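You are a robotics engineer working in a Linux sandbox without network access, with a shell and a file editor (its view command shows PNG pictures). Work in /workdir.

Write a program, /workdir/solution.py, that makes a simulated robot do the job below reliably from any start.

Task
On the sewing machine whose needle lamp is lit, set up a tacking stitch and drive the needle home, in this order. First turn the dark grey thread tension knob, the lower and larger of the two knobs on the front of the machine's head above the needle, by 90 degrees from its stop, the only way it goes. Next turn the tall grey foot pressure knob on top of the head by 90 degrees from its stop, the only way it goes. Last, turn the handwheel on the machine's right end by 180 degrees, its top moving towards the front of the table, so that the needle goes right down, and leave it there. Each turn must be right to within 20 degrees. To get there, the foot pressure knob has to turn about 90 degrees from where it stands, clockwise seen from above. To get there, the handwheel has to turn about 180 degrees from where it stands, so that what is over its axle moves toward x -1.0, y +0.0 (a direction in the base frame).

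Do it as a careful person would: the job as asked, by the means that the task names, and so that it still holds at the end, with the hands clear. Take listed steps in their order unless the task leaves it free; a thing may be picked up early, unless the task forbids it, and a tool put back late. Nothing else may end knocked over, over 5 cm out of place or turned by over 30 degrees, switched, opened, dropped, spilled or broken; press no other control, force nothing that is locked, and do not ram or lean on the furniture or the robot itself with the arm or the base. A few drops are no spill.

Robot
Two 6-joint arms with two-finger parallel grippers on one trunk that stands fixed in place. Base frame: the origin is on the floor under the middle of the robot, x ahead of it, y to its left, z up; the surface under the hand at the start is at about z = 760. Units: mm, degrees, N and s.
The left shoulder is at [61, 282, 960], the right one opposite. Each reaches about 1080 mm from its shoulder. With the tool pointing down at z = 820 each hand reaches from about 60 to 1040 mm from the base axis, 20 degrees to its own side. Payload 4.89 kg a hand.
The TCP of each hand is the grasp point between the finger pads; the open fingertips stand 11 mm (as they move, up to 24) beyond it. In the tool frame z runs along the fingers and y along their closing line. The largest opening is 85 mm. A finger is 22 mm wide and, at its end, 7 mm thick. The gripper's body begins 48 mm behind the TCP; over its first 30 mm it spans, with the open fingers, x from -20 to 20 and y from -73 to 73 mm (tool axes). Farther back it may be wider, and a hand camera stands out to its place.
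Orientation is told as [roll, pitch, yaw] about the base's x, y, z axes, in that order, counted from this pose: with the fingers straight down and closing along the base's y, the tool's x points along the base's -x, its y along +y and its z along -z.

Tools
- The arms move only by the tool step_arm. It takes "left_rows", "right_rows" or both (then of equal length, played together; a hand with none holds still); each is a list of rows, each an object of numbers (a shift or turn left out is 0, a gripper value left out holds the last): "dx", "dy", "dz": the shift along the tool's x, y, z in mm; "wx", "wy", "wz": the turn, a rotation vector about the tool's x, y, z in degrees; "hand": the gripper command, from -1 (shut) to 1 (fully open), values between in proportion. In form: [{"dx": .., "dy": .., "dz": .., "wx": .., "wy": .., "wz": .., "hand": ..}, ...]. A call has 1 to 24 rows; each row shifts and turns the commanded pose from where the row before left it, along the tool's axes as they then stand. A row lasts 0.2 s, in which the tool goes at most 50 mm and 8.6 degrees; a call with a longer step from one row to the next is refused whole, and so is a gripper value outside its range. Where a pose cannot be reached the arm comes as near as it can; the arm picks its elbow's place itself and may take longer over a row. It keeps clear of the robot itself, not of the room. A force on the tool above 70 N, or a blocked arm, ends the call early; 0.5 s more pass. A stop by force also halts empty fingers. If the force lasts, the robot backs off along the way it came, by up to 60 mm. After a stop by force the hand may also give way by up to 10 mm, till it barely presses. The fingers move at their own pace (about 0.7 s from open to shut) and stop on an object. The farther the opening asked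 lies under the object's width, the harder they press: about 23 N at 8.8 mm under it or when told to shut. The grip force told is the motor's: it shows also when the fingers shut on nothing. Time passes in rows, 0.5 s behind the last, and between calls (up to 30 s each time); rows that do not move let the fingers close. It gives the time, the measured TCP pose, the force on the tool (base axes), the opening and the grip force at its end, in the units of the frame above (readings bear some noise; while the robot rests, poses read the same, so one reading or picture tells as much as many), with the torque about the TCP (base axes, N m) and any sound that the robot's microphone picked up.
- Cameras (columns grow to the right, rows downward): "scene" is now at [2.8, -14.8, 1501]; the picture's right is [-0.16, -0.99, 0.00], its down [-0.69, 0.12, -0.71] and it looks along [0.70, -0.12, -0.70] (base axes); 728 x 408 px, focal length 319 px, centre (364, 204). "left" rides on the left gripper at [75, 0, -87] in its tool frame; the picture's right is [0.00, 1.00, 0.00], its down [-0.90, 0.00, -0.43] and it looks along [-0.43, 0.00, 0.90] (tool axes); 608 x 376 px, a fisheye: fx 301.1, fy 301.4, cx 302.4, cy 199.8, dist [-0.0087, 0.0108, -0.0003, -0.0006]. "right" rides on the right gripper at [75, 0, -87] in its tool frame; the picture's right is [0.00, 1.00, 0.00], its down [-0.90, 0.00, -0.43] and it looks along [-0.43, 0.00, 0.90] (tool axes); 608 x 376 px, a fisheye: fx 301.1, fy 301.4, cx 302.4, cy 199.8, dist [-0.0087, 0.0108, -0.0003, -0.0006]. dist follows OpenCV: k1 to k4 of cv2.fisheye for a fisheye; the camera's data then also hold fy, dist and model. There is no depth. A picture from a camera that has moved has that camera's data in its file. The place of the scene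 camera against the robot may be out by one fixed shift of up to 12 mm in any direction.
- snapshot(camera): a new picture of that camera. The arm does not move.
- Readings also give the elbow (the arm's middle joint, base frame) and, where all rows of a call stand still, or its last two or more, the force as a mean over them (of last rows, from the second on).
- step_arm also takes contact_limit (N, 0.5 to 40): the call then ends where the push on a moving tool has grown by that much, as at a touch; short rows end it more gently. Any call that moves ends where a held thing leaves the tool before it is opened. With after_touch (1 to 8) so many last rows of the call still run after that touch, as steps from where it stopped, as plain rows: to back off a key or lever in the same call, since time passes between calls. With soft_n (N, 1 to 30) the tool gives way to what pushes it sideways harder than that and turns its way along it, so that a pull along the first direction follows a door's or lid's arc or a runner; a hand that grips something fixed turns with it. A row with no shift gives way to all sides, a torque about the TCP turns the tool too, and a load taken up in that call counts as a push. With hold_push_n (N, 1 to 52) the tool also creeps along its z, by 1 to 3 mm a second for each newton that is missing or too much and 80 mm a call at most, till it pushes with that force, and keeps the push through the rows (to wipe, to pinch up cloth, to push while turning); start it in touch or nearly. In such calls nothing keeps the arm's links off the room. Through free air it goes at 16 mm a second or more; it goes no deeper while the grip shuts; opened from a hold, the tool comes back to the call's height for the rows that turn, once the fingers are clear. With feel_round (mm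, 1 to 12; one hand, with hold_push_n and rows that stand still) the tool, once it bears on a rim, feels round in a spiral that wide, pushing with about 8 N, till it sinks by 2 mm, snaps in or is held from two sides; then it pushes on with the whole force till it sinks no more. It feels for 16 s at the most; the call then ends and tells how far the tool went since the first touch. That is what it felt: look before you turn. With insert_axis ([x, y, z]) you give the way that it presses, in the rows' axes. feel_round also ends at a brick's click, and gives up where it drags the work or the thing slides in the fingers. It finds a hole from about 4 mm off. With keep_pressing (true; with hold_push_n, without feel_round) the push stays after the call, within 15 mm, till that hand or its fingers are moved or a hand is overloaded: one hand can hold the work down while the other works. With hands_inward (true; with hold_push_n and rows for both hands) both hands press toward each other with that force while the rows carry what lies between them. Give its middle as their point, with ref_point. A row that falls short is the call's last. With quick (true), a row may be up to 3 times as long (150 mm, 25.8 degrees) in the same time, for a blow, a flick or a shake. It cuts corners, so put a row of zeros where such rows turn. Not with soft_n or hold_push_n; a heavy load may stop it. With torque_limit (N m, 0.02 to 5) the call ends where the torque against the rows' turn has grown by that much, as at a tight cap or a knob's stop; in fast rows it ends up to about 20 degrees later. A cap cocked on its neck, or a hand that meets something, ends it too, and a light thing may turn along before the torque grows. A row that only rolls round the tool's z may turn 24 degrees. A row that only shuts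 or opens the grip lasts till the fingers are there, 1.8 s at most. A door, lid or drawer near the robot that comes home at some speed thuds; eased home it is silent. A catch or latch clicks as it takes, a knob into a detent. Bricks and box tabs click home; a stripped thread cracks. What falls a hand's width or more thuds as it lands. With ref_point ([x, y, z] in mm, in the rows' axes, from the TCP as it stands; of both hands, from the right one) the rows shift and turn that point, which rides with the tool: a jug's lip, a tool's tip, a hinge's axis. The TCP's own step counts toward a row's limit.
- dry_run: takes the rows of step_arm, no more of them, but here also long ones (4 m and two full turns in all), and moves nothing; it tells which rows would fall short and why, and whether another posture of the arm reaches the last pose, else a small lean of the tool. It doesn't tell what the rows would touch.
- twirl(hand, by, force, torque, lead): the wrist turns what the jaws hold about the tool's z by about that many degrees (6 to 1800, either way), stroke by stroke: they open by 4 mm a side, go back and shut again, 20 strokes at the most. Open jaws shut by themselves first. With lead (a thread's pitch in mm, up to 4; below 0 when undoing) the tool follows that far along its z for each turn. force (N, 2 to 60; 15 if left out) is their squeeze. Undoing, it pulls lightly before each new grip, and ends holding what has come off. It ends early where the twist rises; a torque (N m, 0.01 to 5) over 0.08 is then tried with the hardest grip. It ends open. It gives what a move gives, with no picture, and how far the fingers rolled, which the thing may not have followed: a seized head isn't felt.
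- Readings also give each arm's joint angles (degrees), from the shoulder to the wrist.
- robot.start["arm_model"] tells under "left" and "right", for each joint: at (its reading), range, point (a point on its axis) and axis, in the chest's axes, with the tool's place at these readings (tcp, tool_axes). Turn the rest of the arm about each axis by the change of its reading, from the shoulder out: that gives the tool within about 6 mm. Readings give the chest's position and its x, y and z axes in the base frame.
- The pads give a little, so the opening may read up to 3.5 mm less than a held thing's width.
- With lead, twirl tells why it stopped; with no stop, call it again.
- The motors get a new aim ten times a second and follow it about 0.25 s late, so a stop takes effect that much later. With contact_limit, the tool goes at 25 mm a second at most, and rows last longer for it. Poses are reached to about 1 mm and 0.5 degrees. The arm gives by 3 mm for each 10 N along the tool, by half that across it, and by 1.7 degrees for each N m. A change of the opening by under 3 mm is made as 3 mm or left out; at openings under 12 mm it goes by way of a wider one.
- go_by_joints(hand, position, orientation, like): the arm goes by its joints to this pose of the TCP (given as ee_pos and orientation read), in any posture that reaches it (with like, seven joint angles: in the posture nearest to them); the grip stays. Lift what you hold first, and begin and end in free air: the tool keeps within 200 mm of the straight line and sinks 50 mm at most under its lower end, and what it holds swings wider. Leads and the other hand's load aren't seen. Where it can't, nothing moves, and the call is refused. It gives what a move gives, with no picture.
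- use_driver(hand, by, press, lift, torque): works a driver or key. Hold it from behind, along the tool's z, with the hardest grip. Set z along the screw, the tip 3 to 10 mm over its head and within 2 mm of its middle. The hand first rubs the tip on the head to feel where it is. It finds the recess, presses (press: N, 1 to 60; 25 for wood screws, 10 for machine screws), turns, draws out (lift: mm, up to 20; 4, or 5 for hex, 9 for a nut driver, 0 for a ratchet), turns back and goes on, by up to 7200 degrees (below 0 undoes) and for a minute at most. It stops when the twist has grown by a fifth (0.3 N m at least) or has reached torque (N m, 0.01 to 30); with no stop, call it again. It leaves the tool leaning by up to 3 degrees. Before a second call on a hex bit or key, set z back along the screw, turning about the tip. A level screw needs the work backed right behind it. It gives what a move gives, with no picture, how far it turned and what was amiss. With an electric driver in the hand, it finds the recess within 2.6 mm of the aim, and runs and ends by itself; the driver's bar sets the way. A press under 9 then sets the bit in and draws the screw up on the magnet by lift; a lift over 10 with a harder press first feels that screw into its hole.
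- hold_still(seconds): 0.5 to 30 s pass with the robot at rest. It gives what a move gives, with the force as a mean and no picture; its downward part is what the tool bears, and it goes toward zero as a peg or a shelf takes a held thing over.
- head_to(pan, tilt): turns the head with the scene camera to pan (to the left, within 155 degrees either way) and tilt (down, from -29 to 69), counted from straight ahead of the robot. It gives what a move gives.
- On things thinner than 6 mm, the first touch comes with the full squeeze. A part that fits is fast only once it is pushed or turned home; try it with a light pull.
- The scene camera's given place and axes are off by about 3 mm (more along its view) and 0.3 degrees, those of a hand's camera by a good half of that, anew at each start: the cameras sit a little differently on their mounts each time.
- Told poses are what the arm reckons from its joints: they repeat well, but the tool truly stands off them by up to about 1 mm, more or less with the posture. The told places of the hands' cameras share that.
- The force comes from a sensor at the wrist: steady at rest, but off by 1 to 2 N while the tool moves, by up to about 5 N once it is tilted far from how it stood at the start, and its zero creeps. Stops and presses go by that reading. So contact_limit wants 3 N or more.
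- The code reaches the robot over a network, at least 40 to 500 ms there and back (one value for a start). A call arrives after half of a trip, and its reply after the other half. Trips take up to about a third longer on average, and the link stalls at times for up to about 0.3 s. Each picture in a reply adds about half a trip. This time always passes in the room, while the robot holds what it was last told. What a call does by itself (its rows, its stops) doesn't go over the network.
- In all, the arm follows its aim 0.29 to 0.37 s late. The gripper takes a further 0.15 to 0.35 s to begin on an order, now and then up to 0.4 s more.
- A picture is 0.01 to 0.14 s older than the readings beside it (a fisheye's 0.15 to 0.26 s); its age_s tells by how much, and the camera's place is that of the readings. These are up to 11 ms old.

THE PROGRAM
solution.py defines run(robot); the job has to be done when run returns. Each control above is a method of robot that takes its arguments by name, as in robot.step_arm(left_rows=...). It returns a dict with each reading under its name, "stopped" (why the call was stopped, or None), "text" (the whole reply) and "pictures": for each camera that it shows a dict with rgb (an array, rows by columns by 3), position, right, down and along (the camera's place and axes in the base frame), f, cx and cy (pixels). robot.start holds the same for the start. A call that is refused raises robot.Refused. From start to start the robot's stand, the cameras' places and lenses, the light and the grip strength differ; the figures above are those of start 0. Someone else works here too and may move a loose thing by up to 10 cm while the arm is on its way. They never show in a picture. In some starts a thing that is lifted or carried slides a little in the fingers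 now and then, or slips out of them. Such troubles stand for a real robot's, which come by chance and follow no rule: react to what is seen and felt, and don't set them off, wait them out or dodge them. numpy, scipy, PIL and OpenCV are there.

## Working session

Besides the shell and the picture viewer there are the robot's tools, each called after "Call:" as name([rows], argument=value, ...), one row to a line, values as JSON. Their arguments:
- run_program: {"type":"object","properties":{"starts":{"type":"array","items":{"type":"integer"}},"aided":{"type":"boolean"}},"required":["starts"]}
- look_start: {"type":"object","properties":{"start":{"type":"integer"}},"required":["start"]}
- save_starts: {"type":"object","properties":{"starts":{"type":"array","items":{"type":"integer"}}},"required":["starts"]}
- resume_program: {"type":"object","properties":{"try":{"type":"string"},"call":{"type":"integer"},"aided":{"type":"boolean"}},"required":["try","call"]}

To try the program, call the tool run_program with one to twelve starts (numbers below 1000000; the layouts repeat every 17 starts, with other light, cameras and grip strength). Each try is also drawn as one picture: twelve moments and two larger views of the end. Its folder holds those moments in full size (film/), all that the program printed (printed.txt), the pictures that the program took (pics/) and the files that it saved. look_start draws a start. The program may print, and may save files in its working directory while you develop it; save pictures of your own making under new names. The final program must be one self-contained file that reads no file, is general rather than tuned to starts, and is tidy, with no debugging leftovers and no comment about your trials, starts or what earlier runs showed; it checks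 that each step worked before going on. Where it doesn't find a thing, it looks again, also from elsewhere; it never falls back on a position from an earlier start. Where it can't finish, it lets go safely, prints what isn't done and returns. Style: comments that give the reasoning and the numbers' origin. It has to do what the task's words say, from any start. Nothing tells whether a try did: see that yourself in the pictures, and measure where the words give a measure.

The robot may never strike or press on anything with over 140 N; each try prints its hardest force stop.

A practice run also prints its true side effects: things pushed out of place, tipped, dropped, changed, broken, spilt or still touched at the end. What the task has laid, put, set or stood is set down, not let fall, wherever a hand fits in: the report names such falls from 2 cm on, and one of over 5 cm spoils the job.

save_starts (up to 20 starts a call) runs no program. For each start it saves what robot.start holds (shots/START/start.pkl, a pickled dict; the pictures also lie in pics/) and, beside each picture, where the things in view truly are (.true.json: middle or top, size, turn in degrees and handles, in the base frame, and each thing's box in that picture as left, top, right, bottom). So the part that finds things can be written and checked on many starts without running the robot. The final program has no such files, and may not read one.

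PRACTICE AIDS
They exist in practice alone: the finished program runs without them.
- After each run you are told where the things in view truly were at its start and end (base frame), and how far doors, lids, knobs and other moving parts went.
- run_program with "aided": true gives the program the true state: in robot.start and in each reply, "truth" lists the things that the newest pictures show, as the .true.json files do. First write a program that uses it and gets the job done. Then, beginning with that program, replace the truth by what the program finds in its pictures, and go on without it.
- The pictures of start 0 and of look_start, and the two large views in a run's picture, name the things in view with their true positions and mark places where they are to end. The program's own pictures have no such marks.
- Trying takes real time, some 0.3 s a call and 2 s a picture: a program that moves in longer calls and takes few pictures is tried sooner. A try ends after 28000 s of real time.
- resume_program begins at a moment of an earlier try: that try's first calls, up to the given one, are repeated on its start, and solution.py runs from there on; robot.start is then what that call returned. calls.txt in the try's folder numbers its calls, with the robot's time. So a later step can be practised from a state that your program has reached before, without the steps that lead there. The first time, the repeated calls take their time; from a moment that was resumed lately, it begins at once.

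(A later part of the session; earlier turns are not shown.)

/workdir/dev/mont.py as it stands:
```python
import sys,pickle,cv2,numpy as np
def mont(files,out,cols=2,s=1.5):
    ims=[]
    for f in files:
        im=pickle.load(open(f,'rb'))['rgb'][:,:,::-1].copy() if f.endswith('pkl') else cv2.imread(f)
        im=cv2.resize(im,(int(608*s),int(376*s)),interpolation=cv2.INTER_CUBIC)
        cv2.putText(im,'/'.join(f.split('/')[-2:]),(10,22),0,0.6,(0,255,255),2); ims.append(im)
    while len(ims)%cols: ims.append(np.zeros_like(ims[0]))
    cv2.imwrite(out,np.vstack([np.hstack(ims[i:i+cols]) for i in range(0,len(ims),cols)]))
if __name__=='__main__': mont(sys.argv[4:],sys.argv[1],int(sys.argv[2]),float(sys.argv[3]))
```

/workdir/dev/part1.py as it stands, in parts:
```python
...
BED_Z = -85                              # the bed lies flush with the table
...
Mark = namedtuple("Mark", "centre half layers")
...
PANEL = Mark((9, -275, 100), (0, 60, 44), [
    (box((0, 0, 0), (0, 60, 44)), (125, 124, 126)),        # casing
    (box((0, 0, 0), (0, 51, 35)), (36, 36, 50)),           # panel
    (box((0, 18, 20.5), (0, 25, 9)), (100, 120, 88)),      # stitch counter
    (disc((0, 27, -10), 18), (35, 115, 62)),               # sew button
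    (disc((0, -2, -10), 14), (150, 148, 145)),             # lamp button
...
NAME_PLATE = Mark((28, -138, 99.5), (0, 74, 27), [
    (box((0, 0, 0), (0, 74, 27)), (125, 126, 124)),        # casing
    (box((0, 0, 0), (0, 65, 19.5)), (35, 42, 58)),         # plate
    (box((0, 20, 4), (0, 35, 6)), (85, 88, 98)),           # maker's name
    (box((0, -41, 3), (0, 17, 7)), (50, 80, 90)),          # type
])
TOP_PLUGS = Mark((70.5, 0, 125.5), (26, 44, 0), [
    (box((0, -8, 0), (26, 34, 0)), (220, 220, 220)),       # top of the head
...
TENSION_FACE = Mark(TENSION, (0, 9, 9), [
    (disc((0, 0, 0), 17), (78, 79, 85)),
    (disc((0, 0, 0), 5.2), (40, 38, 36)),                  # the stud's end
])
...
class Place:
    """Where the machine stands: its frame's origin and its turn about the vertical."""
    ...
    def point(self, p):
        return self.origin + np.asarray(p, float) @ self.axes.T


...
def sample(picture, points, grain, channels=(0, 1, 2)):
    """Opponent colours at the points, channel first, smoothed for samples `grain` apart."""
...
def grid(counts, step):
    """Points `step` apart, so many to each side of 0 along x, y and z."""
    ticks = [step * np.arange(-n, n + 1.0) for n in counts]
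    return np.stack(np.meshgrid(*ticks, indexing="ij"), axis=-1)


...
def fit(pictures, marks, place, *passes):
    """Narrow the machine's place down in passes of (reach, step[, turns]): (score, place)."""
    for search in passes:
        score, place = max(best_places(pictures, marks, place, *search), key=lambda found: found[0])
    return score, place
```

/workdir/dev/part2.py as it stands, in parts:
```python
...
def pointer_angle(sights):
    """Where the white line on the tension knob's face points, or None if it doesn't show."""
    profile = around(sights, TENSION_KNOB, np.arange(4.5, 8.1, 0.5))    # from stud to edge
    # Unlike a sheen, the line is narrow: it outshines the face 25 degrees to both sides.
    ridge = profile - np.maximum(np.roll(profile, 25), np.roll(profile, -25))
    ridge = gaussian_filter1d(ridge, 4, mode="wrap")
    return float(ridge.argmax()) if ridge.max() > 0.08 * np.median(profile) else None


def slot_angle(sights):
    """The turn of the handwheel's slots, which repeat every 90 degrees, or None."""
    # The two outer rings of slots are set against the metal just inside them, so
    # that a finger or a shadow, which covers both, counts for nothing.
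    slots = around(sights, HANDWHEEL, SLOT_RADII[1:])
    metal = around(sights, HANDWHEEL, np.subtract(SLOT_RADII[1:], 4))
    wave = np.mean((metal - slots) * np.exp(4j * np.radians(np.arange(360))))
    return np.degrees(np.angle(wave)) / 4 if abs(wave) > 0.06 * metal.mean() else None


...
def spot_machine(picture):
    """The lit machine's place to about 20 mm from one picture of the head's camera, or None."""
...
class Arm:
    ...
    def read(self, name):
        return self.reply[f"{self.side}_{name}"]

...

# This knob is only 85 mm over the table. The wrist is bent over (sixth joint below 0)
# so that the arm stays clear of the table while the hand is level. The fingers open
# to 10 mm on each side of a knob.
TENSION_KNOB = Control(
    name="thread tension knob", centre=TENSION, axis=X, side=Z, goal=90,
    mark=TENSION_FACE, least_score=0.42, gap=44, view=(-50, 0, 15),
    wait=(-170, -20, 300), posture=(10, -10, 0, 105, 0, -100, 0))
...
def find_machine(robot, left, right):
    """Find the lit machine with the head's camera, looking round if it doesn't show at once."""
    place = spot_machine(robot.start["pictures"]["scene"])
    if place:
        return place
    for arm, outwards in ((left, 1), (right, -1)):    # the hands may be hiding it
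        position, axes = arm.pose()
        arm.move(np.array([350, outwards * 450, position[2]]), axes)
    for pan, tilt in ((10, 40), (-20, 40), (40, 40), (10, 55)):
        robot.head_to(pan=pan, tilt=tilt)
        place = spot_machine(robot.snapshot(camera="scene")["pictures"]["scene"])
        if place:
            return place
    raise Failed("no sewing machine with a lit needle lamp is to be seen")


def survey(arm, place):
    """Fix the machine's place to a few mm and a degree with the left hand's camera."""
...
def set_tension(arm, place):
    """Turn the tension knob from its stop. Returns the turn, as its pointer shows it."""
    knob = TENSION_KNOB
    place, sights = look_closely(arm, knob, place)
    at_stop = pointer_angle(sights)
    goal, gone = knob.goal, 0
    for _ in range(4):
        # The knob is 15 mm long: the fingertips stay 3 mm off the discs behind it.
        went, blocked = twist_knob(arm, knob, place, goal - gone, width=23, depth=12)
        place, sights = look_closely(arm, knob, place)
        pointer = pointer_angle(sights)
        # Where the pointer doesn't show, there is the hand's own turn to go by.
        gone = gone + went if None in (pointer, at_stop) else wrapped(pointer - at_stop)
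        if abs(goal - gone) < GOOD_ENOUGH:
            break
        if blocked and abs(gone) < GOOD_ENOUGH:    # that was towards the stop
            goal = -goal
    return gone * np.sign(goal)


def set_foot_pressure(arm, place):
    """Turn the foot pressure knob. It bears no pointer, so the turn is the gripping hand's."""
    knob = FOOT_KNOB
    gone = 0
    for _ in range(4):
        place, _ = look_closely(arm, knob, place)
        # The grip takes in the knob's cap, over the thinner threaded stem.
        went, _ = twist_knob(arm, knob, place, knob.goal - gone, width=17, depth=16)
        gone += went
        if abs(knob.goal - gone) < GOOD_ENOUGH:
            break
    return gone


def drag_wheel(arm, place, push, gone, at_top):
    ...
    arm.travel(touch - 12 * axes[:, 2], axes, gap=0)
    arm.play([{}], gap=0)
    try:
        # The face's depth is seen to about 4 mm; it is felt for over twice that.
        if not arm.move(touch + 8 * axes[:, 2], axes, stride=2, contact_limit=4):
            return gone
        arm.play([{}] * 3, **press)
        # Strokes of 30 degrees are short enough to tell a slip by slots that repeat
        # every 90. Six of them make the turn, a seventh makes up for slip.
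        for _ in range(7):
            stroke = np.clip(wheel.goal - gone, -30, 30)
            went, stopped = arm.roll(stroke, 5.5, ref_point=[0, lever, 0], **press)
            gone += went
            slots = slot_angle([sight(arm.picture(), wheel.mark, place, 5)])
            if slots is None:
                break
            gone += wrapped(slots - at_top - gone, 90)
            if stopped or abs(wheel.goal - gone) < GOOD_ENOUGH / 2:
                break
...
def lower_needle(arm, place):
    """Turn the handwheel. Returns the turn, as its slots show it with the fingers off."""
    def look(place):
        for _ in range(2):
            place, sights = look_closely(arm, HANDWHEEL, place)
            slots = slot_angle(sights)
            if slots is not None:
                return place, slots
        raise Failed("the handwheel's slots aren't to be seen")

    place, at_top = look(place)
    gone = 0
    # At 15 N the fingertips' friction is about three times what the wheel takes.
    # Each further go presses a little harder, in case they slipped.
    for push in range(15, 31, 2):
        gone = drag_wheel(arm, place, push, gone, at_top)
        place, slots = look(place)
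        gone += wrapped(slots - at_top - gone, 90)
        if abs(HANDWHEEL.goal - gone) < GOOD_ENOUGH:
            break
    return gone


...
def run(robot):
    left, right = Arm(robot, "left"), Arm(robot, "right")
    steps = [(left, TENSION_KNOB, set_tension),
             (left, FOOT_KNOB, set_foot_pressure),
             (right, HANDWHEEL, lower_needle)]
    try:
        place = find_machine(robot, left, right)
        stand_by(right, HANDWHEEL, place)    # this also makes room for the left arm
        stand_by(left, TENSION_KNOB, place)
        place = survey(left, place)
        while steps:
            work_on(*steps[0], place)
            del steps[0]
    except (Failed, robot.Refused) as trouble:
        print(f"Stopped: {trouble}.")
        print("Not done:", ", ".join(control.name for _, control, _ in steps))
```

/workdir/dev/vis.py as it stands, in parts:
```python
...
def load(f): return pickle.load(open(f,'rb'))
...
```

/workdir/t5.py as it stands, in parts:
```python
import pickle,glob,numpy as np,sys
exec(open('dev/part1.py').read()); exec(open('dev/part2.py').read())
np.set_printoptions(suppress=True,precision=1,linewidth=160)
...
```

Call:
run_program(starts=[5,6,9,11])

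```text
start 5: the program ran to its end; ended at 142 s after 67 calls; force stops 0; side effects: none; picture: runs/012_start5/film.png
truly, at the start (base frame, mm): thread tension knob middle [656.0, 253.0, 845.0], turned to 0.0 degrees (shut 0.0, open 180.0); foot pressure knob middle [736.0, 288.0, 997.0], turned to 0.0 degrees (shut 0.0, open 180.0); handwheel middle [715.0, -142.0, 910.0], turned to 0.0 degrees (shut 0.0, open 360.0); pre-tension knob middle [661.0, 214.0, 948.0], turned to 90.0 degrees (shut 0.0, open 180.0); power switch middle [651.0, -58.0, 936.0], turned to 14.0 degrees (shut -14.0, open 14.0); needle lamp button middle [652.0, -24.0, 936.0], slid to -0.0 (shut 0.0, open 3.0); sew button middle [651.0, 5.0, 936.0], slid to -0.0 (shut 0.0, open 3.0); winder spindle middle [715.0, 0.0, 985.0], turned to 0.0 degrees (shut 0.0, open 360.0); bobbin winder latch middle [719.0, -31.0, 993.0], turned to 0.0 degrees (shut 0.0, open 26.0)
truly, at the end (base frame, mm): thread tension knob middle [656.0, 253.0, 845.0], turned to 90.2 degrees (shut 0.0, open 180.0); foot pressure knob middle [736.0, 288.0, 997.0], turned to 90.2 degrees (shut 0.0, open 180.0); handwheel middle [715.0, -142.0, 910.0], turned to 178.0 degrees (shut 0.0, open 360.0); pre-tension knob middle [661.0, 214.0, 948.0], turned to 90.0 degrees (shut 0.0, open 180.0); power switch middle [651.0, -58.0, 936.0], turned to 14.0 degrees (shut -14.0, open 14.0); bobbin winder latch middle [719.0, -31.0, 993.0], turned to 0.0 degrees (shut 0.0, open 26.0); winder spindle middle [715.0, 0.0, 985.0], turned to 0.0 degrees (shut 0.0, open 360.0); sew button middle [651.0, 5.0, 936.0], slid to -0.0 (shut 0.0, open 3.0); feather trim middle [638.0, -320.0, 761.0], its own corners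 [[620.0, -191.0, 761.0], [620.0, -449.0, 761.0], [650.0, -451.0, 761.0], [650.0, -189.0, 761.0]], 100% lying open; thread cone middle [940.0, -115.0, 1077.0], turned -90.0 degrees; stitch length dial middle [653.0, -30.0, 858.0], turned to 0.0 degrees (shut -90.0, open 90.0); reverse lever middle [631.0, -50.0, 816.0], turned to -0.0 degrees (shut 0.0, open 24.0); bobbin tray middle [810.0, -220.0, 767.0], turned -90.0 degrees; feather trim middle [631.0, 281.0, 762.0], its own corners [[506.0, 266.0, 761.0], [751.0, 269.0, 763.0], [747.0, 298.0, 762.0], [508.0, 296.0, 761.0]], 100% lying open; lint brush middle [830.0, -393.0, 765.0], turned -82.0 degrees
truly, parts that move: thread tension knob turns from 0 (shut) to 180 (open) degrees: 0 at the start, 0 to 90.2 on the way, 90.2 at the end; foot pressure knob turns from 0 (shut) to 180 (open) degrees: 0 at the start, 0 to 90.2 on the way, 90.2 at the end; handwheel turns from 0 (shut) to 360 (open) degrees: 0 at the start, -0.1 to 178 on the way, 178 at the end; pre-tension knob turns from 0 (shut) to 180 (open) degrees: 90 at the start, 90 to 90 on the way, 90 at the end; power switch turns from -14 (shut) to 14 (open) degrees: 14 at the start, 14 to 14 on the way, 14 at the end; needle lamp button slides from 0 (shut) to 3 (open) mm: -0 at the start, -0 to -0 on the way, -0 at the end; sew button slides from 0 (shut) to 3 (open) mm: -0 at the start, -0 to -0 on the way, -0 at the end; winder spindle turns from 0 (shut) to 360 (open) degrees: 0 at the start, 0 to 0 on the way, 0 at the end
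coarse [647. 258. 854.] 0 survey [649.1 254.3 845. ] -0.5
  look [648.3 253.7 845. ] [0.8, 0.75]
  pointer 359 0.69 0.02
     play 36.7 23 None [0.15] None [-4.4, -5.1, 2.6] [-0.04, 0.13, -0.1] 23.5 23.9
  look [648.1 253.6 844.8] [0.69, 0.71]
  pointer 89 0.86 0.01
The thread tension knob is turned by 90 degrees.
  look [ 734.6  287.5 1025.7] [0.84, 0.89]
     play 80.0 23 None [0.15] None [-0.3, 2.5, 1.6] [-0.04, -0.04, -0.02] 17.2 23.4
The foot pressure knob is turned by 90 degrees.
  look [ 713.5 -155.1  910.1] [0.63, 0.63]
  slots -42/0.27
  slots 17/0.30  slots -12/0.28  slots -41/0.28  slots 20/0.27  slots -10/0.27  slots -38/0.27  slots -42/0.27  look [ 713.9 -156.3  910.3] [0.61, 0.63]
  slots -40/0.27
The handwheel is turned by 178 degrees.

start 6: the program ran to its end; ended at 148 s after 65 calls; force stops 0; side effects: none; picture: runs/012_start6/film.png
truly, at the start (base frame, mm): thread tension knob middle [656.0, 253.0, 845.0], turned to 0.0 degrees (shut 0.0, open 180.0); foot pressure knob middle [736.0, 288.0, 997.0], turned to 0.0 degrees (shut 0.0, open 180.0); handwheel middle [715.0, -142.0, 910.0], turned to 0.0 degrees (shut 0.0, open 360.0); pre-tension knob middle [661.0, 214.0, 948.0], turned to 90.0 degrees (shut 0.0, open 180.0); power switch middle [651.0, -58.0, 936.0], turned to 14.0 degrees (shut -14.0, open 14.0)
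truly, at the end (base frame, mm): thread tension knob middle [656.0, 253.0, 845.0], turned to 90.0 degrees (shut 0.0, open 180.0); foot pressure knob middle [736.0, 288.0, 997.0], turned to 90.3 degrees (shut 0.0, open 180.0); handwheel middle [715.0, -142.0, 910.0], turned to 178.9 degrees (shut 0.0, open 360.0); pre-tension knob middle [661.0, 214.0, 948.0], turned to 90.0 degrees (shut 0.0, open 180.0); power switch middle [651.0, -58.0, 936.0], turned to 14.0 degrees (shut -14.0, open 14.0); bobbin winder latch middle [719.0, -31.0, 993.0], turned to 0.0 degrees (shut 0.0, open 26.0); winder spindle middle [715.0, 0.0, 985.0], turned to 0.0 degrees (shut 0.0, open 360.0); sew button middle [651.0, 5.0, 936.0], slid to -0.0 (shut 0.0, open 3.0); feather trim middle [638.0, -320.0, 761.0], its own corners [[620.0, -191.0, 761.0], [620.0, -449.0, 761.0], [650.0, -451.0, 761.0], [650.0, -189.0, 761.0]], 100% lying open; thread cone middle [940.0, -115.0, 1077.0], turned -90.0 degrees; stitch length dial middle [653.0, -30.0, 858.0], turned to 0.0 degrees (shut -90.0, open 90.0); reverse lever middle [631.0, -50.0, 816.0], turned to -0.0 degrees (shut 0.0, open 24.0); bobbin middle [824.0, -254.0, 768.0], turned -90.0 degrees; bobbin tray middle [810.0, -220.0, 767.0], turned -90.0 degrees; feather trim middle [631.0, 281.0, 762.0], its own corners [[506.0, 266.0, 761.0], [751.0, 269.0, 763.0], [747.0, 298.0, 762.0], [508.0, 296.0, 761.0]], 100% lying open; lint brush middle [830.0, -393.0, 765.0], turned -82.0 degrees
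truly, parts that move: thread tension knob turns from 0 (shut) to 180 (open) degrees: 0 at the start, 0 to 90 on the way, 90 at the end; foot pressure knob turns from 0 (shut) to 180 (open) degrees: 0 at the start, 0 to 90.3 on the way, 90.3 at the end; handwheel turns from 0 (shut) to 360 (open) degrees: 0 at the start, 0 to 178.9 on the way, 178.9 at the end; pre-tension knob turns from 0 (shut) to 180 (open) degrees: 90 at the start, 90 to 90 on the way, 90 at the end; power switch turns from -14 (shut) to 14 (open) degrees: 14 at the start, 14 to 14 on the way, 14 at the end; bobbin winder latch turns from 0 (shut) to 26 (open) degrees: 0 at the start, 0 to 0 on the way, 0 at the end; winder spindle turns from 0 (shut) to 360 (open) degrees: 0 at the start, 0 to 0 on the way, 0 at the end; sew button slides from 0 (shut) to 3 (open) mm: -0 at the start, -0 to -0 on the way, -0 at the end
coarse [656.2 258.3 847. ] -2 survey [647.6 252.6 845. ] -0.5
  look [647.9 252.7 845. ] [0.73, 0.74]
  pointer 0 0.81 0.01
     play 38.6 23 None [0.15] None [1.1, -1.2, 6.1] [0.03, 0.42, -0.1] 23.6 20.9
  look [647.8 252.7 845. ] [0.72, 0.74]
  pointer 89 0.86 0.02
The thread tension knob is turned by 89 degrees.
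  look [ 734.1  287.9 1026.2] [0.84, 0.89]
     play 85.2 23 None [0.15] None [-0.6, 3.2, 0.3] [0.03, -0.2, 0.02] 17.2 21.1
The foot pressure knob is turned by 90 degrees.
  look [ 717.1 -153.2  910.9] [0.63, 0.63]
  slots -42/0.27
  slots 17/0.26  slots -13/0.29  slots 45/0.17  slots 13/0.15  slots -19/0.16  slots -42/0.19  look [ 717.  -153.3  910.7] [0.63, 0.64]
  slots -41/0.27
The handwheel is turned by 179 degrees.

start 9: the program ran to its end; ended at 156 s after 65 calls; force stops 0; side effects: none; picture: runs/012_start9/film.png
truly, at the start (base frame, mm): thread tension knob middle [656.0, 253.0, 845.0], turned to 0.0 degrees (shut 0.0, open 180.0); foot pressure knob middle [736.0, 288.0, 997.0], turned to 0.0 degrees (shut 0.0, open 180.0); handwheel middle [715.0, -142.0, 910.0], turned to 0.0 degrees (shut 0.0, open 360.0); pre-tension knob middle [661.0, 214.0, 948.0], turned to 90.0 degrees (shut 0.0, open 180.0); power switch middle [651.0, -58.0, 936.0], turned to 14.0 degrees (shut -14.0, open 14.0); sew button middle [651.0, 5.0, 936.0], slid to -0.0 (shut 0.0, open 3.0); bobbin winder latch middle [719.0, -31.0, 993.0], turned to 0.0 degrees (shut 0.0, open 26.0); winder spindle middle [715.0, 0.0, 985.0], turned to 0.0 degrees (shut 0.0, open 360.0)
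truly, at the end (base frame, mm): thread tension knob middle [656.0, 253.0, 845.0], turned to 89.7 degrees (shut 0.0, open 180.0); foot pressure knob middle [736.0, 288.0, 997.0], turned to 89.9 degrees (shut 0.0, open 180.0); handwheel middle [715.0, -142.0, 910.0], turned to 179.3 degrees (shut 0.0, open 360.0); pre-tension knob middle [661.0, 214.0, 948.0], turned to 90.0 degrees (shut 0.0, open 180.0); power switch middle [651.0, -58.0, 936.0], turned to 14.0 degrees (shut -14.0, open 14.0); bobbin winder latch middle [719.0, -31.0, 993.0], turned to 0.0 degrees (shut 0.0, open 26.0); winder spindle middle [715.0, 0.0, 985.0], turned to 0.0 degrees (shut 0.0, open 360.0); sew button middle [651.0, 5.0, 936.0], slid to -0.0 (shut 0.0, open 3.0); feather trim middle [638.0, -320.0, 761.0], its own corners [[620.0, -191.0, 761.0], [620.0, -449.0, 761.0], [650.0, -451.0, 761.0], [650.0, -189.0, 761.0]], 100% lying open; stitch length dial middle [653.0, -30.0, 858.0], turned to 0.0 degrees (shut -90.0, open 90.0); thread cone middle [940.0, -115.0, 1077.0], turned -90.0 degrees; reverse lever middle [631.0, -50.0, 816.0], turned to -0.0 degrees (shut 0.0, open 24.0); bobbin middle [824.0, -254.0, 768.0], turned -90.0 degrees; bobbin tray middle [810.0, -220.0, 767.0], turned -90.0 degrees; feather trim middle [631.0, 281.0, 762.0], its own corners [[506.0, 266.0, 761.0], [751.0, 269.0, 763.0], [747.0, 298.0, 762.0], [508.0, 296.0, 761.0]], 100% lying open; lint brush middle [830.0, -393.0, 765.0], turned -82.0 degrees
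truly, parts that move: thread tension knob turns from 0 (shut) to 180 (open) degrees: 0 at the start, 0 to 89.7 on the way, 89.7 at the end; foot pressure knob turns from 0 (shut) to 180 (open) degrees: 0 at the start, 0 to 89.9 on the way, 89.9 at the end; handwheel turns from 0 (shut) to 360 (open) degrees: 0 at the start, 0 to 179.3 on the way, 179.3 at the end; pre-tension knob turns from 0 (shut) to 180 (open) degrees: 90 at the start, 90 to 90 on the way, 90 at the end; power switch turns from -14 (shut) to 14 (open) degrees: 14 at the start, 14 to 14 on the way, 14 at the end; sew button slides from 0 (shut) to 3 (open) mm: -0 at the start, -0 to -0 on the way, -0 at the end; bobbin winder latch turns from 0 (shut) to 26 (open) degrees: 0 at the start, 0 to 0 on the way, 0 at the end; winder spindle turns from 0 (shut) to 360 (open) degrees: 0 at the start, 0 to 0 on the way, 0 at the end
coarse [664. 258. 840.] 0 survey [649.3 253.6 844. ] -1.0
  look [649.2 252.7 843.5] [0.72, 0.77]
  pointer 1 0.68 0.03
     play 40.6 23 None [0.15] None [0.2, 1.9, 1.6] [-0.13, 0.56, 0.08] 23.6 27.8
  look [649.7 252.8 843.5] [0.7, 0.7]
  pointer 88 0.78 0.04
The thread tension knob is turned by 87 degrees.
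  look [ 734.   286.2 1022.3] [0.84, 0.89]
     play 88.5 23 None [0.15] None [1.8, 6.4, 0.5] [-0.17, 0.22, 0.01] 17.3 27.9
The foot pressure knob is turned by 89 degrees.
  look [ 715.5 -155.1  910.5] [0.63, 0.62]
  slots -42/0.27
  slots 16/0.31  slots -14/0.30  slots -45/0.30  slots 15/0.29  slots -15/0.29  slots -42/0.29  look [ 715.4 -154.7  910.4] [0.62, 0.63]
  slots -41/0.27
The handwheel is turned by 179 degrees.

start 11: the program ran to its end; ended at 143 s after 65 calls; force stops 0; side effects: none; picture: runs/012_start11/film.png
truly, at the start (base frame, mm): thread tension knob middle [656.0, 253.0, 845.0], turned to 0.0 degrees (shut 0.0, open 180.0); foot pressure knob middle [736.0, 288.0, 997.0], turned to 0.0 degrees (shut 0.0, open 180.0); handwheel middle [715.0, -142.0, 910.0], turned to 0.0 degrees (shut 0.0, open 360.0)
truly, at the end (base frame, mm): thread tension knob middle [656.0, 253.0, 845.0], turned to 89.9 degrees (shut 0.0, open 180.0); foot pressure knob middle [736.0, 288.0, 997.0], turned to 90.4 degrees (shut 0.0, open 180.0); handwheel middle [715.0, -142.0, 910.0], turned to 178.6 degrees (shut 0.0, open 360.0); pre-tension knob middle [661.0, 214.0, 948.0], turned to 90.0 degrees (shut 0.0, open 180.0); power switch middle [651.0, -58.0, 936.0], turned to 14.0 degrees (shut -14.0, open 14.0); bobbin winder latch middle [719.0, -31.0, 993.0], turned to 0.0 degrees (shut 0.0, open 26.0); winder spindle middle [715.0, 0.0, 985.0], turned to 0.0 degrees (shut 0.0, open 360.0); sew button middle [651.0, 5.0, 936.0], slid to -0.0 (shut 0.0, open 3.0); feather trim middle [638.0, -320.0, 761.0], its own corners [[620.0, -191.0, 761.0], [620.0, -449.0, 761.0], [650.0, -451.0, 761.0], [650.0, -189.0, 761.0]], 100%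 lying open; stitch length dial middle [653.0, -30.0, 858.0], turned to 0.0 degrees (shut -90.0, open 90.0); thread cone middle [940.0, -115.0, 1077.0], turned -90.0 degrees; reverse lever middle [631.0, -50.0, 816.0], turned to -0.0 degrees (shut 0.0, open 24.0); empty bobbin middle [794.0, -220.0, 768.0], turned -90.0 degrees; bobbin middle [824.0, -254.0, 768.0], turned -90.0 degrees; bobbin tray middle [810.0, -220.0, 767.0], turned -90.0 degrees; feather trim middle [631.0, 281.0, 762.0], its own corners [[506.0, 266.0, 761.0], [751.0, 269.0, 763.0], [747.0, 298.0, 762.0], [508.0, 296.0, 761.0]], 100% lying open
truly, parts that move: thread tension knob turns from 0 (shut) to 180 (open) degrees: 0 at the start, 0 to 89.9 on the way, 89.9 at the end; foot pressure knob turns from 0 (shut) to 180 (open) degrees: 0 at the start, 0 to 90.4 on the way, 90.4 at the end; handwheel turns from 0 (shut) to 360 (open) degrees: 0 at the start, -0.1 to 178.6 on the way, 178.6 at the end; power switch turns from -14 (shut) to 14 (open) degrees: 14 at the start, 14 to 14 on the way, 14 at the end; bobbin winder latch turns from 0 (shut) to 26 (open) degrees: 0 at the start, 0 to 0 on the way, 0 at the end; winder spindle turns from 0 (shut) to 360 (open) degrees: 0 at the start, 0 to 0 on the way, 0 at the end; sew button slides from 0 (shut) to 3 (open) mm: -0 at the start, -0 to -0 on the way, -0 at the end; stitch length dial turns from -90 (shut) to 90 (open) degrees: 0 at the start, 0 to 0 on the way, 0 at the end
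coarse [655. 261. 844.] 0 survey [649.3 254.6 843. ] -1.0
  look [645.5 252.1 844.6] [0.79, 0.74]
  pointer 0 0.72 0.02
     play 37.8 23 None [0.15] None [-2.9, 0.3, -0.5] [0.0, -0.56, 0.28] 23.3 30.2
  look [645.7 252.  844.6] [0.71, 0.73]
  pointer 89 0.87 0.03
The thread tension knob is turned by 89 degrees.
  look [ 734.9  286.4 1027.5] [0.83, 0.89]
     play 82.5 23 None [0.15] None [2.4, 3.0, -0.8] [0.11, -0.16, 0.02] 17.3 30.8
The foot pressure knob is turned by 90 degrees.
  look [ 715.4 -155.8  911. ] [0.62, 0.61]
  slots -42/0.27
  slots 16/0.30  slots -14/0.29  slots -44/0.29  slots 17/0.29  slots -13/0.28  slots -42/0.29  look [ 715.7 -155.9  910.6] [0.61, 0.62]
  slots -41/0.27
The handwheel is turned by 179 degrees.
```

```bash
cd /workdir && cat dev/kin.py | head -60; ls runs/012_start9/pics | tr '\n' ' '
```

```text
import pickle, numpy as np
from scipy.spatial.transform import Rotation as Rot
from scipy.optimize import least_squares
np.set_printoptions(suppress=True, precision=1, linewidth=160)
S=pickle.load(open('/workdir/shots/0/start.pkl','rb'))
def fk(side,q,S=S,pts=False):
    m=S['arm_model'][side]
    R=np.eye(3); t=np.zeros(3); P=[]
    for i in range(7):
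        p=np.array(m['point'][i]); a=np.array(m['axis'][i])
        P.append(R@p+t)
        if not a.any(): continue
        r=Rot.from_rotvec(a/np.linalg.norm(a)*np.radians(q[i]-m['at'][i])).as_matrix()
        t=t+R@(p-r@p); R=R@r
    c=np.array(S['chest position'])
    pos=R@np.array(m['tcp'])+t+c; Rt=R@np.array(m['tool_axes']).T
    if pts: return pos,Rt,np.array(P)+c
    return pos,Rt
def iks(side,p,R,n=40):
    m=S['arm_model'][side]; rg=np.array(m['range']); idx=[0,1,3,4,5,6]
    rng=np.random.default_rng(0); out=[]
    def f(x):
        q=np.zeros(7); q[idx]=x; a,b=fk(side,q)
        return np.r_[a-p,200*Rot.from_matrix(b@R.T).as_rotvec()]
    for k in range(n):
        x0=rng.uniform(rg[idx,0],rg[idx,1])
        r=least_squares(f,x0,bounds=(rg[idx,0],rg[idx,1]),max_nfev=60)
        if r.cost<0.1 and not any(np.abs(r.x-o).max()<1 for o in out): out.append(r.x)
    return [np.insert(o,2,0) for o in out]
def frame(z,x):
    z=np.array(z,float); z/=np.linalg.norm(z); x=np.array(x,float); x-=z*(x@z); x/=np.linalg.norm(x)
    return np.c_[x,np.cross(z,x),z]
if __name__=='__main__':
    for X in (0,-100):
        for nm,side,p,R in [('tension','left',[656+X,253,845],frame([1,0,0],[0,0.3,1])),('foot','left',[736+X,288,1019],frame([0,0,-1],[-1,0,0])),('wheel','right',[715+X,-144,910],frame([0,1,0],[0.2,0,1]))]:
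            print(nm,X)
            for q in iks(side,np.array(p),R):
                print('   ',q, *fk(side,q,pts=True)[2][3:])
000_left.json 000_left.png 000_right.json 000_right.png 000_scene.json 000_scene.png 005_left.json 005_left.png 007_left.json 007_left.png 011_left.json 011_left.png 014_left.json 014_left.png 025_left.json 025_left.png 028_left.json 028_left.png 036_left.json 036_left.png 039_left.json 039_left.png 054_right.json 054_right.png 057_right.json 057_right.png 064_right.json 064_right.png 067_right.json 067_right.png 069_right.json 069_right.png 072_right.json 072_right.png 074_right.json 074_right.png 076_right.json 076_right.png 080_right.json 080_right.png 083_right.json 083_right.png 
```

```bash
cd /workdir && python dev/kin.py | head -24; python dev/mont.py m.png 3 1.0 runs/012_start9/pics/{005,007,011,025,036,039}_left.png
```

```text
tension 0
    [   5.2   65.4    0.   117.3  272.7   95.2 -163.3] [ 444.2  377.8 1136.7] [425.6 379.5 745.1] [414.  253.  745.1] [514.  253.  845.1]
    [  5.2  33.6   0.  126.6  70.2 -95.2  16.7] [ 293.5  391.7 1314. ] [425.5 379.6 945. ] [414.  253.1 945. ] [514.  253.  845.1]
foot 0
    [ -0.2  26.8   0.   74.7 101.5  90.   -0.2] [ 251.5  413.5 1339.4] [ 635.6  414.6 1261. ] [ 636.   287.6 1261. ] [ 735.9  288.  1161. ]
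wheel 0
    [-8.8 49.3  0.  76.  35.4  8.8 11.3] [ 379.7 -462.5 1236.8] [ 695.6 -511.4 1010. ] [ 715. -386. 1010.] [ 715. -286.  910.]
    [  -8.8   68.6    0.    72.4  231.    -8.8 -168.7] [ 452.2 -473.7 1114.8] [ 695.7 -511.4  810. ] [ 715.1 -386.   810. ] [ 715. -286.  910.]
tension -100
    [  7.1  29.1   0.  141.2  80.3 -97.1  16.7] [ 264.   387.4 1331.4] [329.7 379.1 945. ] [314.  253.1 945. ] [414.  253.  845.1]
foot -100
    [ -0.2  13.6   0.   93.  106.6  90.   -0.2] [ 159.9  413.3 1373. ] [ 535.6  414.5 1261. ] [ 536.   287.5 1261. ] [ 635.9  288.  1161. ]
wheel -100
    [-10.4  38.8   0.   97.   45.8  10.4  11.3] [ 323.3 -461.4 1291. ] [ 592.  -510.8 1010. ] [ 615. -386. 1010.] [ 615. -286.  910.]
    [ -10.4   61.2    0.    93.5  244.7  -10.4 -168.7] [ 427.6 -480.6 1164.5] [ 592.1 -510.8  810. ] [ 615.1 -386.   810. ] [ 615. -286.  910.]
```

View /workdir/m.png

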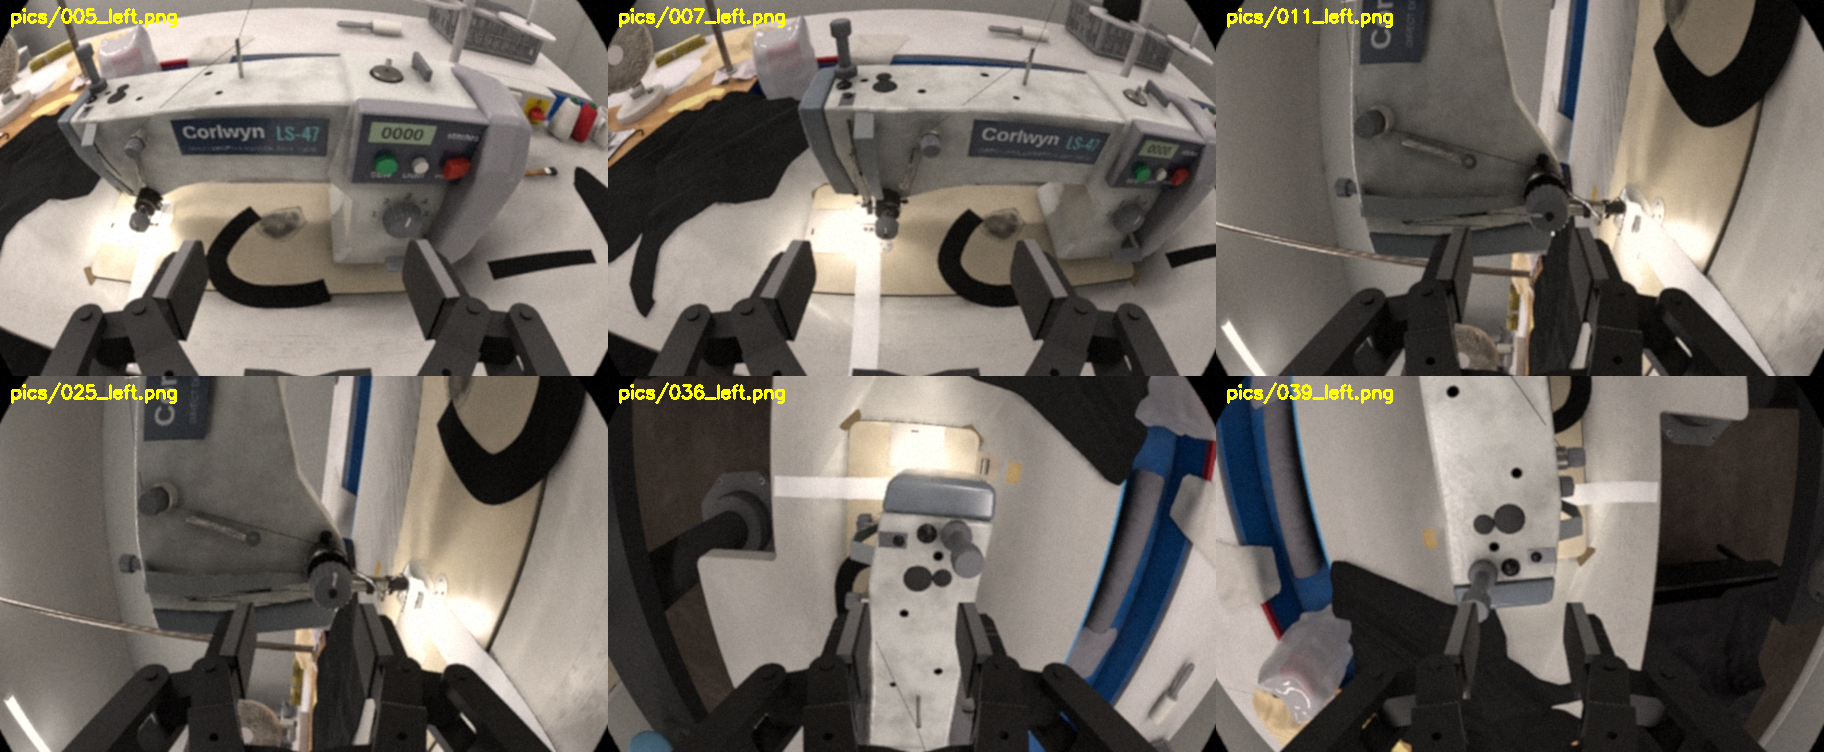

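```bash
cd /workdir && python - <<'EOF'
s=open('dev/part1.py').read()
s=s.replace('TOP_PLUGS = Mark((70.5, 0, 125.5)','TOP_PLUGS = Mark((69.5, -0.5, 125.5)')
open('dev/part1.py','w').write(s)
s=open('dev/part2.py').read()
s=s.replace('''    # Unlike a sheen, the line is narrow: it outshines the face 25 degrees to both sides.
''','''    # Unlike a sheen, the line is narrow: it outshines the face 25 degrees to both sides
    # of it, by about three quarters. A third of that is asked for.
''').replace('ridge.max() > 0.08 * np.median','ridge.max() > 0.25 * np.median')
s=s.replace('''    return np.degrees(np.angle(wave)) / 4 if abs(wave)''','''    # In plain view the wave is about a quarter of the metal's brightness.
    return np.degrees(np.angle(wave)) / 4 if abs(wave)''')
s=s.replace('''# This knob is only 85 mm over the table. The wrist is bent over (sixth joint below 0)
# so that the arm stays clear of the table while the hand is level. The fingers open
# to 10 mm on each side of a knob.
''','''# This knob is only 85 mm over the table, and the wrist's joints lie 100 mm over or under
# a level hand: the posture (sixth joint below 0) is the one that has them over it.
# For both knobs the fingers open to 10 mm on each side.
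''')
s=s.replace("# The grip takes in the knob's cap, over the thinner threaded stem.","# The pads cover the whole of the knob's cap, which sits on a thinner stem.")
open('dev/part2.py','w').write(s)
t=open('dev/part1.py').read()+s+open('dev/tail.py').read()
t=t.replace('goal, gone = knob.goal, 0','goal, gone = -knob.goal, 0')
t=t.replace('place = spot_machine(robot.start["pictures"]["scene"])','place = None')
t=t.replace('        place = survey(left, place)\n','        place = survey(left, place); place = Place(place.origin + (9, -13, 6), place.yaw)\n')
t=t.replace('for push in range(15, 31, 2):','for push in (2, 15, 17, 19):')
open('solution.py','w').write(t)
EOF
```

```text
(no output)
```

Call:
run_program(starts=[1,6])

```text
start 1: the program ran to its end; ended at 244 s after 112 calls; force stops 0; side effects: none; picture: runs/013_start1/film.png
truly, at the start (base frame, mm): thread tension knob middle [556.0, 253.0, 845.0], turned to 0.0 degrees (shut 0.0, open 180.0); foot pressure knob middle [636.0, 288.0, 997.0], turned to 0.0 degrees (shut 0.0, open 180.0); handwheel middle [615.0, -142.0, 910.0], turned to 0.0 degrees (shut 0.0, open 360.0); bobbin winder latch middle [619.0, -30.0, 993.0], turned to 0.0 degrees (shut 0.0, open 26.0); pre-tension knob middle [561.0, 214.0, 948.0], turned to 90.0 degrees (shut 0.0, open 180.0); winder spindle middle [615.0, 0.0, 985.0], turned to 0.0 degrees (shut 0.0, open 360.0); power switch middle [551.0, -58.0, 936.0], turned to 14.0 degrees (shut -14.0, open 14.0); sew button middle [551.0, 5.0, 936.0], slid to -0.0 (shut 0.0, open 3.0)
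truly, at the end (base frame, mm): thread tension knob middle [556.0, 253.0, 845.0], turned to 89.5 degrees (shut 0.0, open 180.0); foot pressure knob middle [636.0, 288.0, 997.0], turned to 89.7 degrees (shut 0.0, open 180.0); handwheel middle [615.0, -142.0, 910.0], turned to 179.8 degrees (shut 0.0, open 360.0); pre-tension knob middle [561.0, 214.0, 948.0], turned to 90.0 degrees (shut 0.0, open 180.0); power switch middle [551.0, -58.0, 936.0], turned to 14.0 degrees (shut -14.0, open 14.0); bobbin winder latch middle [619.0, -30.0, 993.0], turned to 0.0 degrees (shut 0.0, open 26.0); winder spindle middle [615.0, 0.0, 985.0], turned to 0.0 degrees (shut 0.0, open 360.0); feather trim middle [538.0, -320.0, 761.0], its own corners [[520.0, -191.0, 761.0], [520.0, -449.0, 761.0], [550.0, -451.0, 761.0], [550.0, -189.0, 761.0]], 100% lying open; sew button middle [551.0, 5.0, 936.0], slid to -0.0 (shut 0.0, open 3.0); thread cone middle [840.0, -115.0, 1077.0], turned -90.0 degrees; stitch length dial middle [553.0, -30.0, 858.0], turned to 0.0 degrees (shut -90.0, open 90.0); reverse lever middle [531.0, -50.0, 816.0], turned to -0.0 degrees (shut 0.0, open 24.0); empty bobbin middle [694.0, -220.0, 768.0], turned -90.0 degrees; bobbin middle [724.0, -254.0, 768.0], turned -90.0 degrees; empty bobbin middle [694.0, -186.0, 768.0], turned -90.0 degrees; bobbin tray middle [710.0, -220.0, 767.0], turned -90.0 degrees
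truly, parts that move: thread tension knob turns from 0 (shut) to 180 (open) degrees: 0 at the start, 0 to 89.5 on the way, 89.5 at the end; foot pressure knob turns from 0 (shut) to 180 (open) degrees: 0 at the start, 0 to 89.7 on the way, 89.7 at the end; handwheel turns from 0 (shut) to 360 (open) degrees: 0 at the start, -0.1 to 179.8 on the way, 179.8 at the end; bobbin winder latch turns from 0 (shut) to 26 (open) degrees: 0 at the start, 0 to 0 on the way, 0 at the end; pre-tension knob turns from 0 (shut) to 180 (open) degrees: 90 at the start, 90 to 90 on the way, 90 at the end; winder spindle turns from 0 (shut) to 360 (open) degrees: 0 at the start, 0 to 0 on the way, 0 at the end; power switch turns from -14 (shut) to 14 (open) degrees: 14 at the start, 14 to 14 on the way, 14 at the end; sew button slides from 0 (shut) to 3 (open) mm: -0 at the start, -0 to -0 on the way, -0 at the end
coarse [548.1 247.7 843. ] -2 survey [548.  255.7 847. ] -0.5
  look [547.7 253.  844.6] [0.67, 0.73]
  look [548.6 252.7 844.4] [0.71, 0.71]
  pointer 359 0.85 0.01
     play 52.9 23 None [0.15] stopped in row 2 (left hand): the torque grew by the amount asked; the commanded pose is n [-0.3, -4.2, 0.4] [-0.08, -0.01, 0.68] 23.6 21.7
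  look [547.6 252.8 844.9] [0.77, 0.71]
  pointer 1 0.8 0.02
     play 74.9 23 None [0.15] None [-1.0, -1.2, 0.5] [-0.09, 0.13, 0.6] 23.6 21.8
  look [547.6 252.7 844.7] [0.75, 0.71]
  pointer 89 0.86 0.01
The thread tension knob is turned by 90 degrees.
  look [ 636.7  287.  1025.2] [0.86, 0.89]
  look [ 636.7  286.8 1025. ] [0.86, 0.9]
     play 132.6 23 None [0.15] None [0.0, 3.6, 0.3] [-0.1, 0.33, 0.03] 17.1 22.3
The foot pressure knob is turned by 89 degrees.
  look [ 615.2 -155.3  910.5] [0.62, 0.63]
  look [ 615.1 -155.1  910.4] [0.62, 0.62]
  slots -42/0.27
  slots 42/0.16  slots 40/0.13  slots 34/0.23  slots 22/0.26  slots 19/0.16  slots 23/0.24  slots 18/0.27  look [ 615.4 -155.5  910.7] [0.61, 0.62]
  slots 19/0.27
  slots -6/0.30  slots -35/0.29  slots 23/0.28  slots -9/0.23  slots -41/0.23  look [ 615.3 -154.8  910.5] [0.61, 0.63]
  slots -42/0.27
The handwheel is turned by 180 degrees.

start 6: the program ran to its end; ended at 252 s after 108 calls; force stops 0; side effects: none; picture: runs/013_start6/film.png
truly, at the start (base frame, mm): thread tension knob middle [656.0, 253.0, 845.0], turned to 0.0 degrees (shut 0.0, open 180.0); foot pressure knob middle [736.0, 288.0, 997.0], turned to 0.0 degrees (shut 0.0, open 180.0); handwheel middle [715.0, -142.0, 910.0], turned to 0.0 degrees (shut 0.0, open 360.0); pre-tension knob middle [661.0, 214.0, 948.0], turned to 90.0 degrees (shut 0.0, open 180.0); power switch middle [651.0, -58.0, 936.0], turned to 14.0 degrees (shut -14.0, open 14.0)
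truly, at the end (base frame, mm): thread tension knob middle [656.0, 253.0, 845.0], turned to 88.8 degrees (shut 0.0, open 180.0); foot pressure knob middle [736.0, 288.0, 997.0], turned to 90.2 degrees (shut 0.0, open 180.0); handwheel middle [715.0, -142.0, 910.0], turned to 180.7 degrees (shut 0.0, open 360.0); pre-tension knob middle [661.0, 214.0, 948.0], turned to 90.0 degrees (shut 0.0, open 180.0); power switch middle [651.0, -58.0, 936.0], turned to 14.0 degrees (shut -14.0, open 14.0); bobbin winder latch middle [719.0, -31.0, 993.0], turned to 0.0 degrees (shut 0.0, open 26.0); winder spindle middle [715.0, 0.0, 985.0], turned to 0.0 degrees (shut 0.0, open 360.0); feather trim middle [638.0, -320.0, 761.0], its own corners [[620.0, -191.0, 761.0], [620.0, -449.0, 761.0], [650.0, -451.0, 761.0], [650.0, -189.0, 761.0]], 100% lying open; sew button middle [651.0, 5.0, 936.0], slid to -0.0 (shut 0.0, open 3.0); thread cone middle [940.0, -115.0, 1077.0], turned -90.0 degrees; stitch length dial middle [653.0, -30.0, 858.0], turned to 0.0 degrees (shut -90.0, open 90.0); reverse lever middle [631.0, -50.0, 816.0], turned to -0.0 degrees (shut 0.0, open 24.0); empty bobbin middle [794.0, -186.0, 768.0], turned -90.0 degrees; bobbin tray middle [810.0, -220.0, 767.0], turned -90.0 degrees; feather trim middle [631.0, 281.0, 762.0], its own corners [[506.0, 266.0, 761.0], [751.0, 269.0, 763.0], [747.0, 298.0, 762.0], [508.0, 296.0, 761.0]], 100% lying open; lint brush middle [830.0, -393.0, 765.0], turned -82.0 degrees
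truly, parts that move: thread tension knob turns from 0 (shut) to 180 (open) degrees: 0 at the start, 0 to 88.8 on the way, 88.8 at the end; foot pressure knob turns from 0 (shut) to 180 (open) degrees: 0 at the start, 0 to 90.2 on the way, 90.2 at the end; handwheel turns from 0 (shut) to 360 (open) degrees: 0 at the start, -0.8 to 180.7 on the way, 180.7 at the end; pre-tension knob turns from 0 (shut) to 180 (open) degrees: 90 at the start, 90 to 90 on the way, 90 at the end; power switch turns from -14 (shut) to 14 (open) degrees: 14 at the start, 14 to 14 on the way, 14 at the end; bobbin winder latch turns from 0 (shut) to 26 (open) degrees: 0 at the start, 0 to 0 on the way, 0 at the end; winder spindle turns from 0 (shut) to 360 (open) degrees: 0 at the start, 0 to 0 on the way, 0 at the end; sew button slides from 0 (shut) to 3 (open) mm: -0 at the start, -0 to -0 on the way, -0 at the end
coarse [661.3 261.4 842. ] -2 survey [647.6 251.9 845. ] -0.5
  look [660.7 246.4 850. ] [0.43, 0.75]
  look [648.  252.8 844.8] [0.75, 0.77]
  look [647.9 252.8 844.9] [0.78, 0.75]
  pointer 0 0.75 0.01
     play 65.2 23 None [0.15] stopped in row 2 (left hand): the torque grew by the amount asked; the commanded pose is n [1.7, -1.1, 2.6] [0.02, 0.26, 0.21] 23.6 21.4
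  look [647.6 252.6 845.2] [0.75, 0.75]
  pointer 3 0.76 0.01
     play 88.2 22 None [0.15] None [1.0, 5.6, 2.5] [0.04, 0.51, -0.02] 23.2 20.8
  look [647.8 252.8 844.8] [0.72, 0.75]
  pointer 87 0.84 0.01
The thread tension knob is turned by 87 degrees.
  look [ 735.5  287.2 1028.4] [0.72, 0.79]
  look [ 735.1  288.4 1025.7] [0.86, 0.91]
     play 147.7 23 None [0.15] None [2.4, -2.1, 2.4] [-0.14, -0.01, 0.01] 17.2 20.8
The foot pressure knob is turned by 90 degrees.
  look [ 717.4 -153.6  911. ] [0.59, 0.6]
  look [ 717.  -152.9  910.7] [0.63, 0.63]
  slots -42/0.27
  slots 22/0.19  slots -2/0.11  slots -25/0.12  slots 40/0.16  slots 17/0.18  slots -5/0.18  slots -24/0.19  look [ 717.  -153.2  910.9] [0.63, 0.64]
  slots -26/0.27
  slots -41/0.10  look [ 717.7 -154.2  910.8] [0.62, 0.64]
  slots -43/0.27
The handwheel is turned by 181 degrees.
```

```bash
cd /workdir && python - <<'EOF'
s=open('dev/part2.py').read()
s=s.replace('mark=TENSION_FACE, least_score=0.42','mark=TENSION_FACE, least_score=0.5')
s=s.replace('''        # every 90. Six of them make the turn, a seventh makes up for slip.
        for _ in range(7):
''','''        # every 90. One more than the turn needs makes up for a little slip.
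        for _ in range(int(np.ceil(abs(wheel.goal - gone) / 30)) + 1):
''')
open('dev/part2.py','w').write(s)
EOF
cat > t6.py <<'EOF'
import sys,pickle,json,numpy as np
from multiprocessing import Pool
exec(open('dev/part1.py').read()); exec(open('dev/part2.py').read())
np.set_printoptions(suppress=True,precision=1,linewidth=160)
def one(i):
    pic=pickle.load(open(f'shots/{i}/start.pkl','rb'))['pictures']['scene']
    th=json.load(open(f'shots/{i}/pics/000_scene.true.json'))['things']
    T=[np.array(t['pivot'])-[12,0,0] for t in th if t['name']=='thread tension knob']
    T=T[0] if T else np.array([548 if i%17 in (1,4,7,10,13) else 648,253,845.])
    pl=spot_machine(pic)
    if pl is None: return i,None
    sc,_=fit([pic],[PANEL,NAME_PLATE],pl,(3,3))
    a,b=(np.median(sample(pic,pl.point(c+grid(n,5)),5,[0])) for c,n in (((60,40,BED_Z),(8,8,0)),((-60,-150,BED_Z),(4,16,0))))
    return i,round(float(sc),2),round(float(a/b),2),round(float(a)),round(float(np.linalg.norm(pl.origin-T)),1),pl.yaw,T[0]
if __name__=='__main__':
    r=[one(int(i)) for i in sys.argv[1:]]
    print('missed',[x[0] for x in r if x[1] is None])
    r=np.array([x for x in r if x[1] is not None],float); np.set_printoptions(precision=2)
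    print('min',r.min(0)); print('max',r.max(0)); print(r[np.argsort(r[:,2])[:4]]); print(r[np.argsort(r[:,1])[:4]])
EOF
```

```text
(no output)
```

Call:
save_starts(starts=[40,41,42,43,44,45,46,47,48,49,50,51,52,53,54,55,56,57,58,59])

```text
shots/40: start.pkl, pics/000_scene.true.json, pics/000_right.true.json, pics/000_left.true.json
shots/41: start.pkl, pics/000_scene.true.json, pics/000_right.true.json, pics/000_left.true.json
shots/42: start.pkl, pics/000_scene.true.json, pics/000_right.true.json, pics/000_left.true.json
shots/43: start.pkl, pics/000_scene.true.json, pics/000_right.true.json, pics/000_left.true.json
shots/44: start.pkl, pics/000_scene.true.json, pics/000_right.true.json, pics/000_left.true.json
shots/45: start.pkl, pics/000_scene.true.json, pics/000_right.true.json, pics/000_left.true.json
shots/46: start.pkl, pics/000_scene.true.json, pics/000_right.true.json, pics/000_left.true.json
shots/47: start.pkl, pics/000_scene.true.json, pics/000_right.true.json, pics/000_left.true.json
shots/48: start.pkl, pics/000_scene.true.json, pics/000_right.true.json, pics/000_left.true.json
shots/49: start.pkl, pics/000_scene.true.json, pics/000_right.true.json, pics/000_left.true.json
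shots/50: start.pkl, pics/000_scene.true.json, pics/000_right.true.json, pics/000_left.true.json
shots/51: start.pkl, pics/000_scene.true.json, pics/000_right.true.json, pics/000_left.true.json
shots/52: start.pkl, pics/000_scene.true.json, pics/000_right.true.json, pics/000_left.true.json
shots/53: start.pkl, pics/000_scene.true.json, pics/000_right.true.json, pics/000_left.true.json
shots/54: start.pkl, pics/000_scene.true.json, pics/000_right.true.json, pics/000_left.true.json
shots/55: start.pkl, pics/000_scene.true.json, pics/000_right.true.json, pics/000_left.true.json
shots/56: start.pkl, pics/000_scene.true.json, pics/000_right.true.json, pics/000_left.true.json
shots/57: start.pkl, pics/000_scene.true.json, pics/000_right.true.json, pics/000_left.true.json
shots/58: start.pkl, pics/000_scene.true.json, pics/000_right.true.json, pics/000_left.true.json
shots/59: start.pkl, pics/000_scene.true.json, pics/000_right.true.json, pics/000_left.true.json
```

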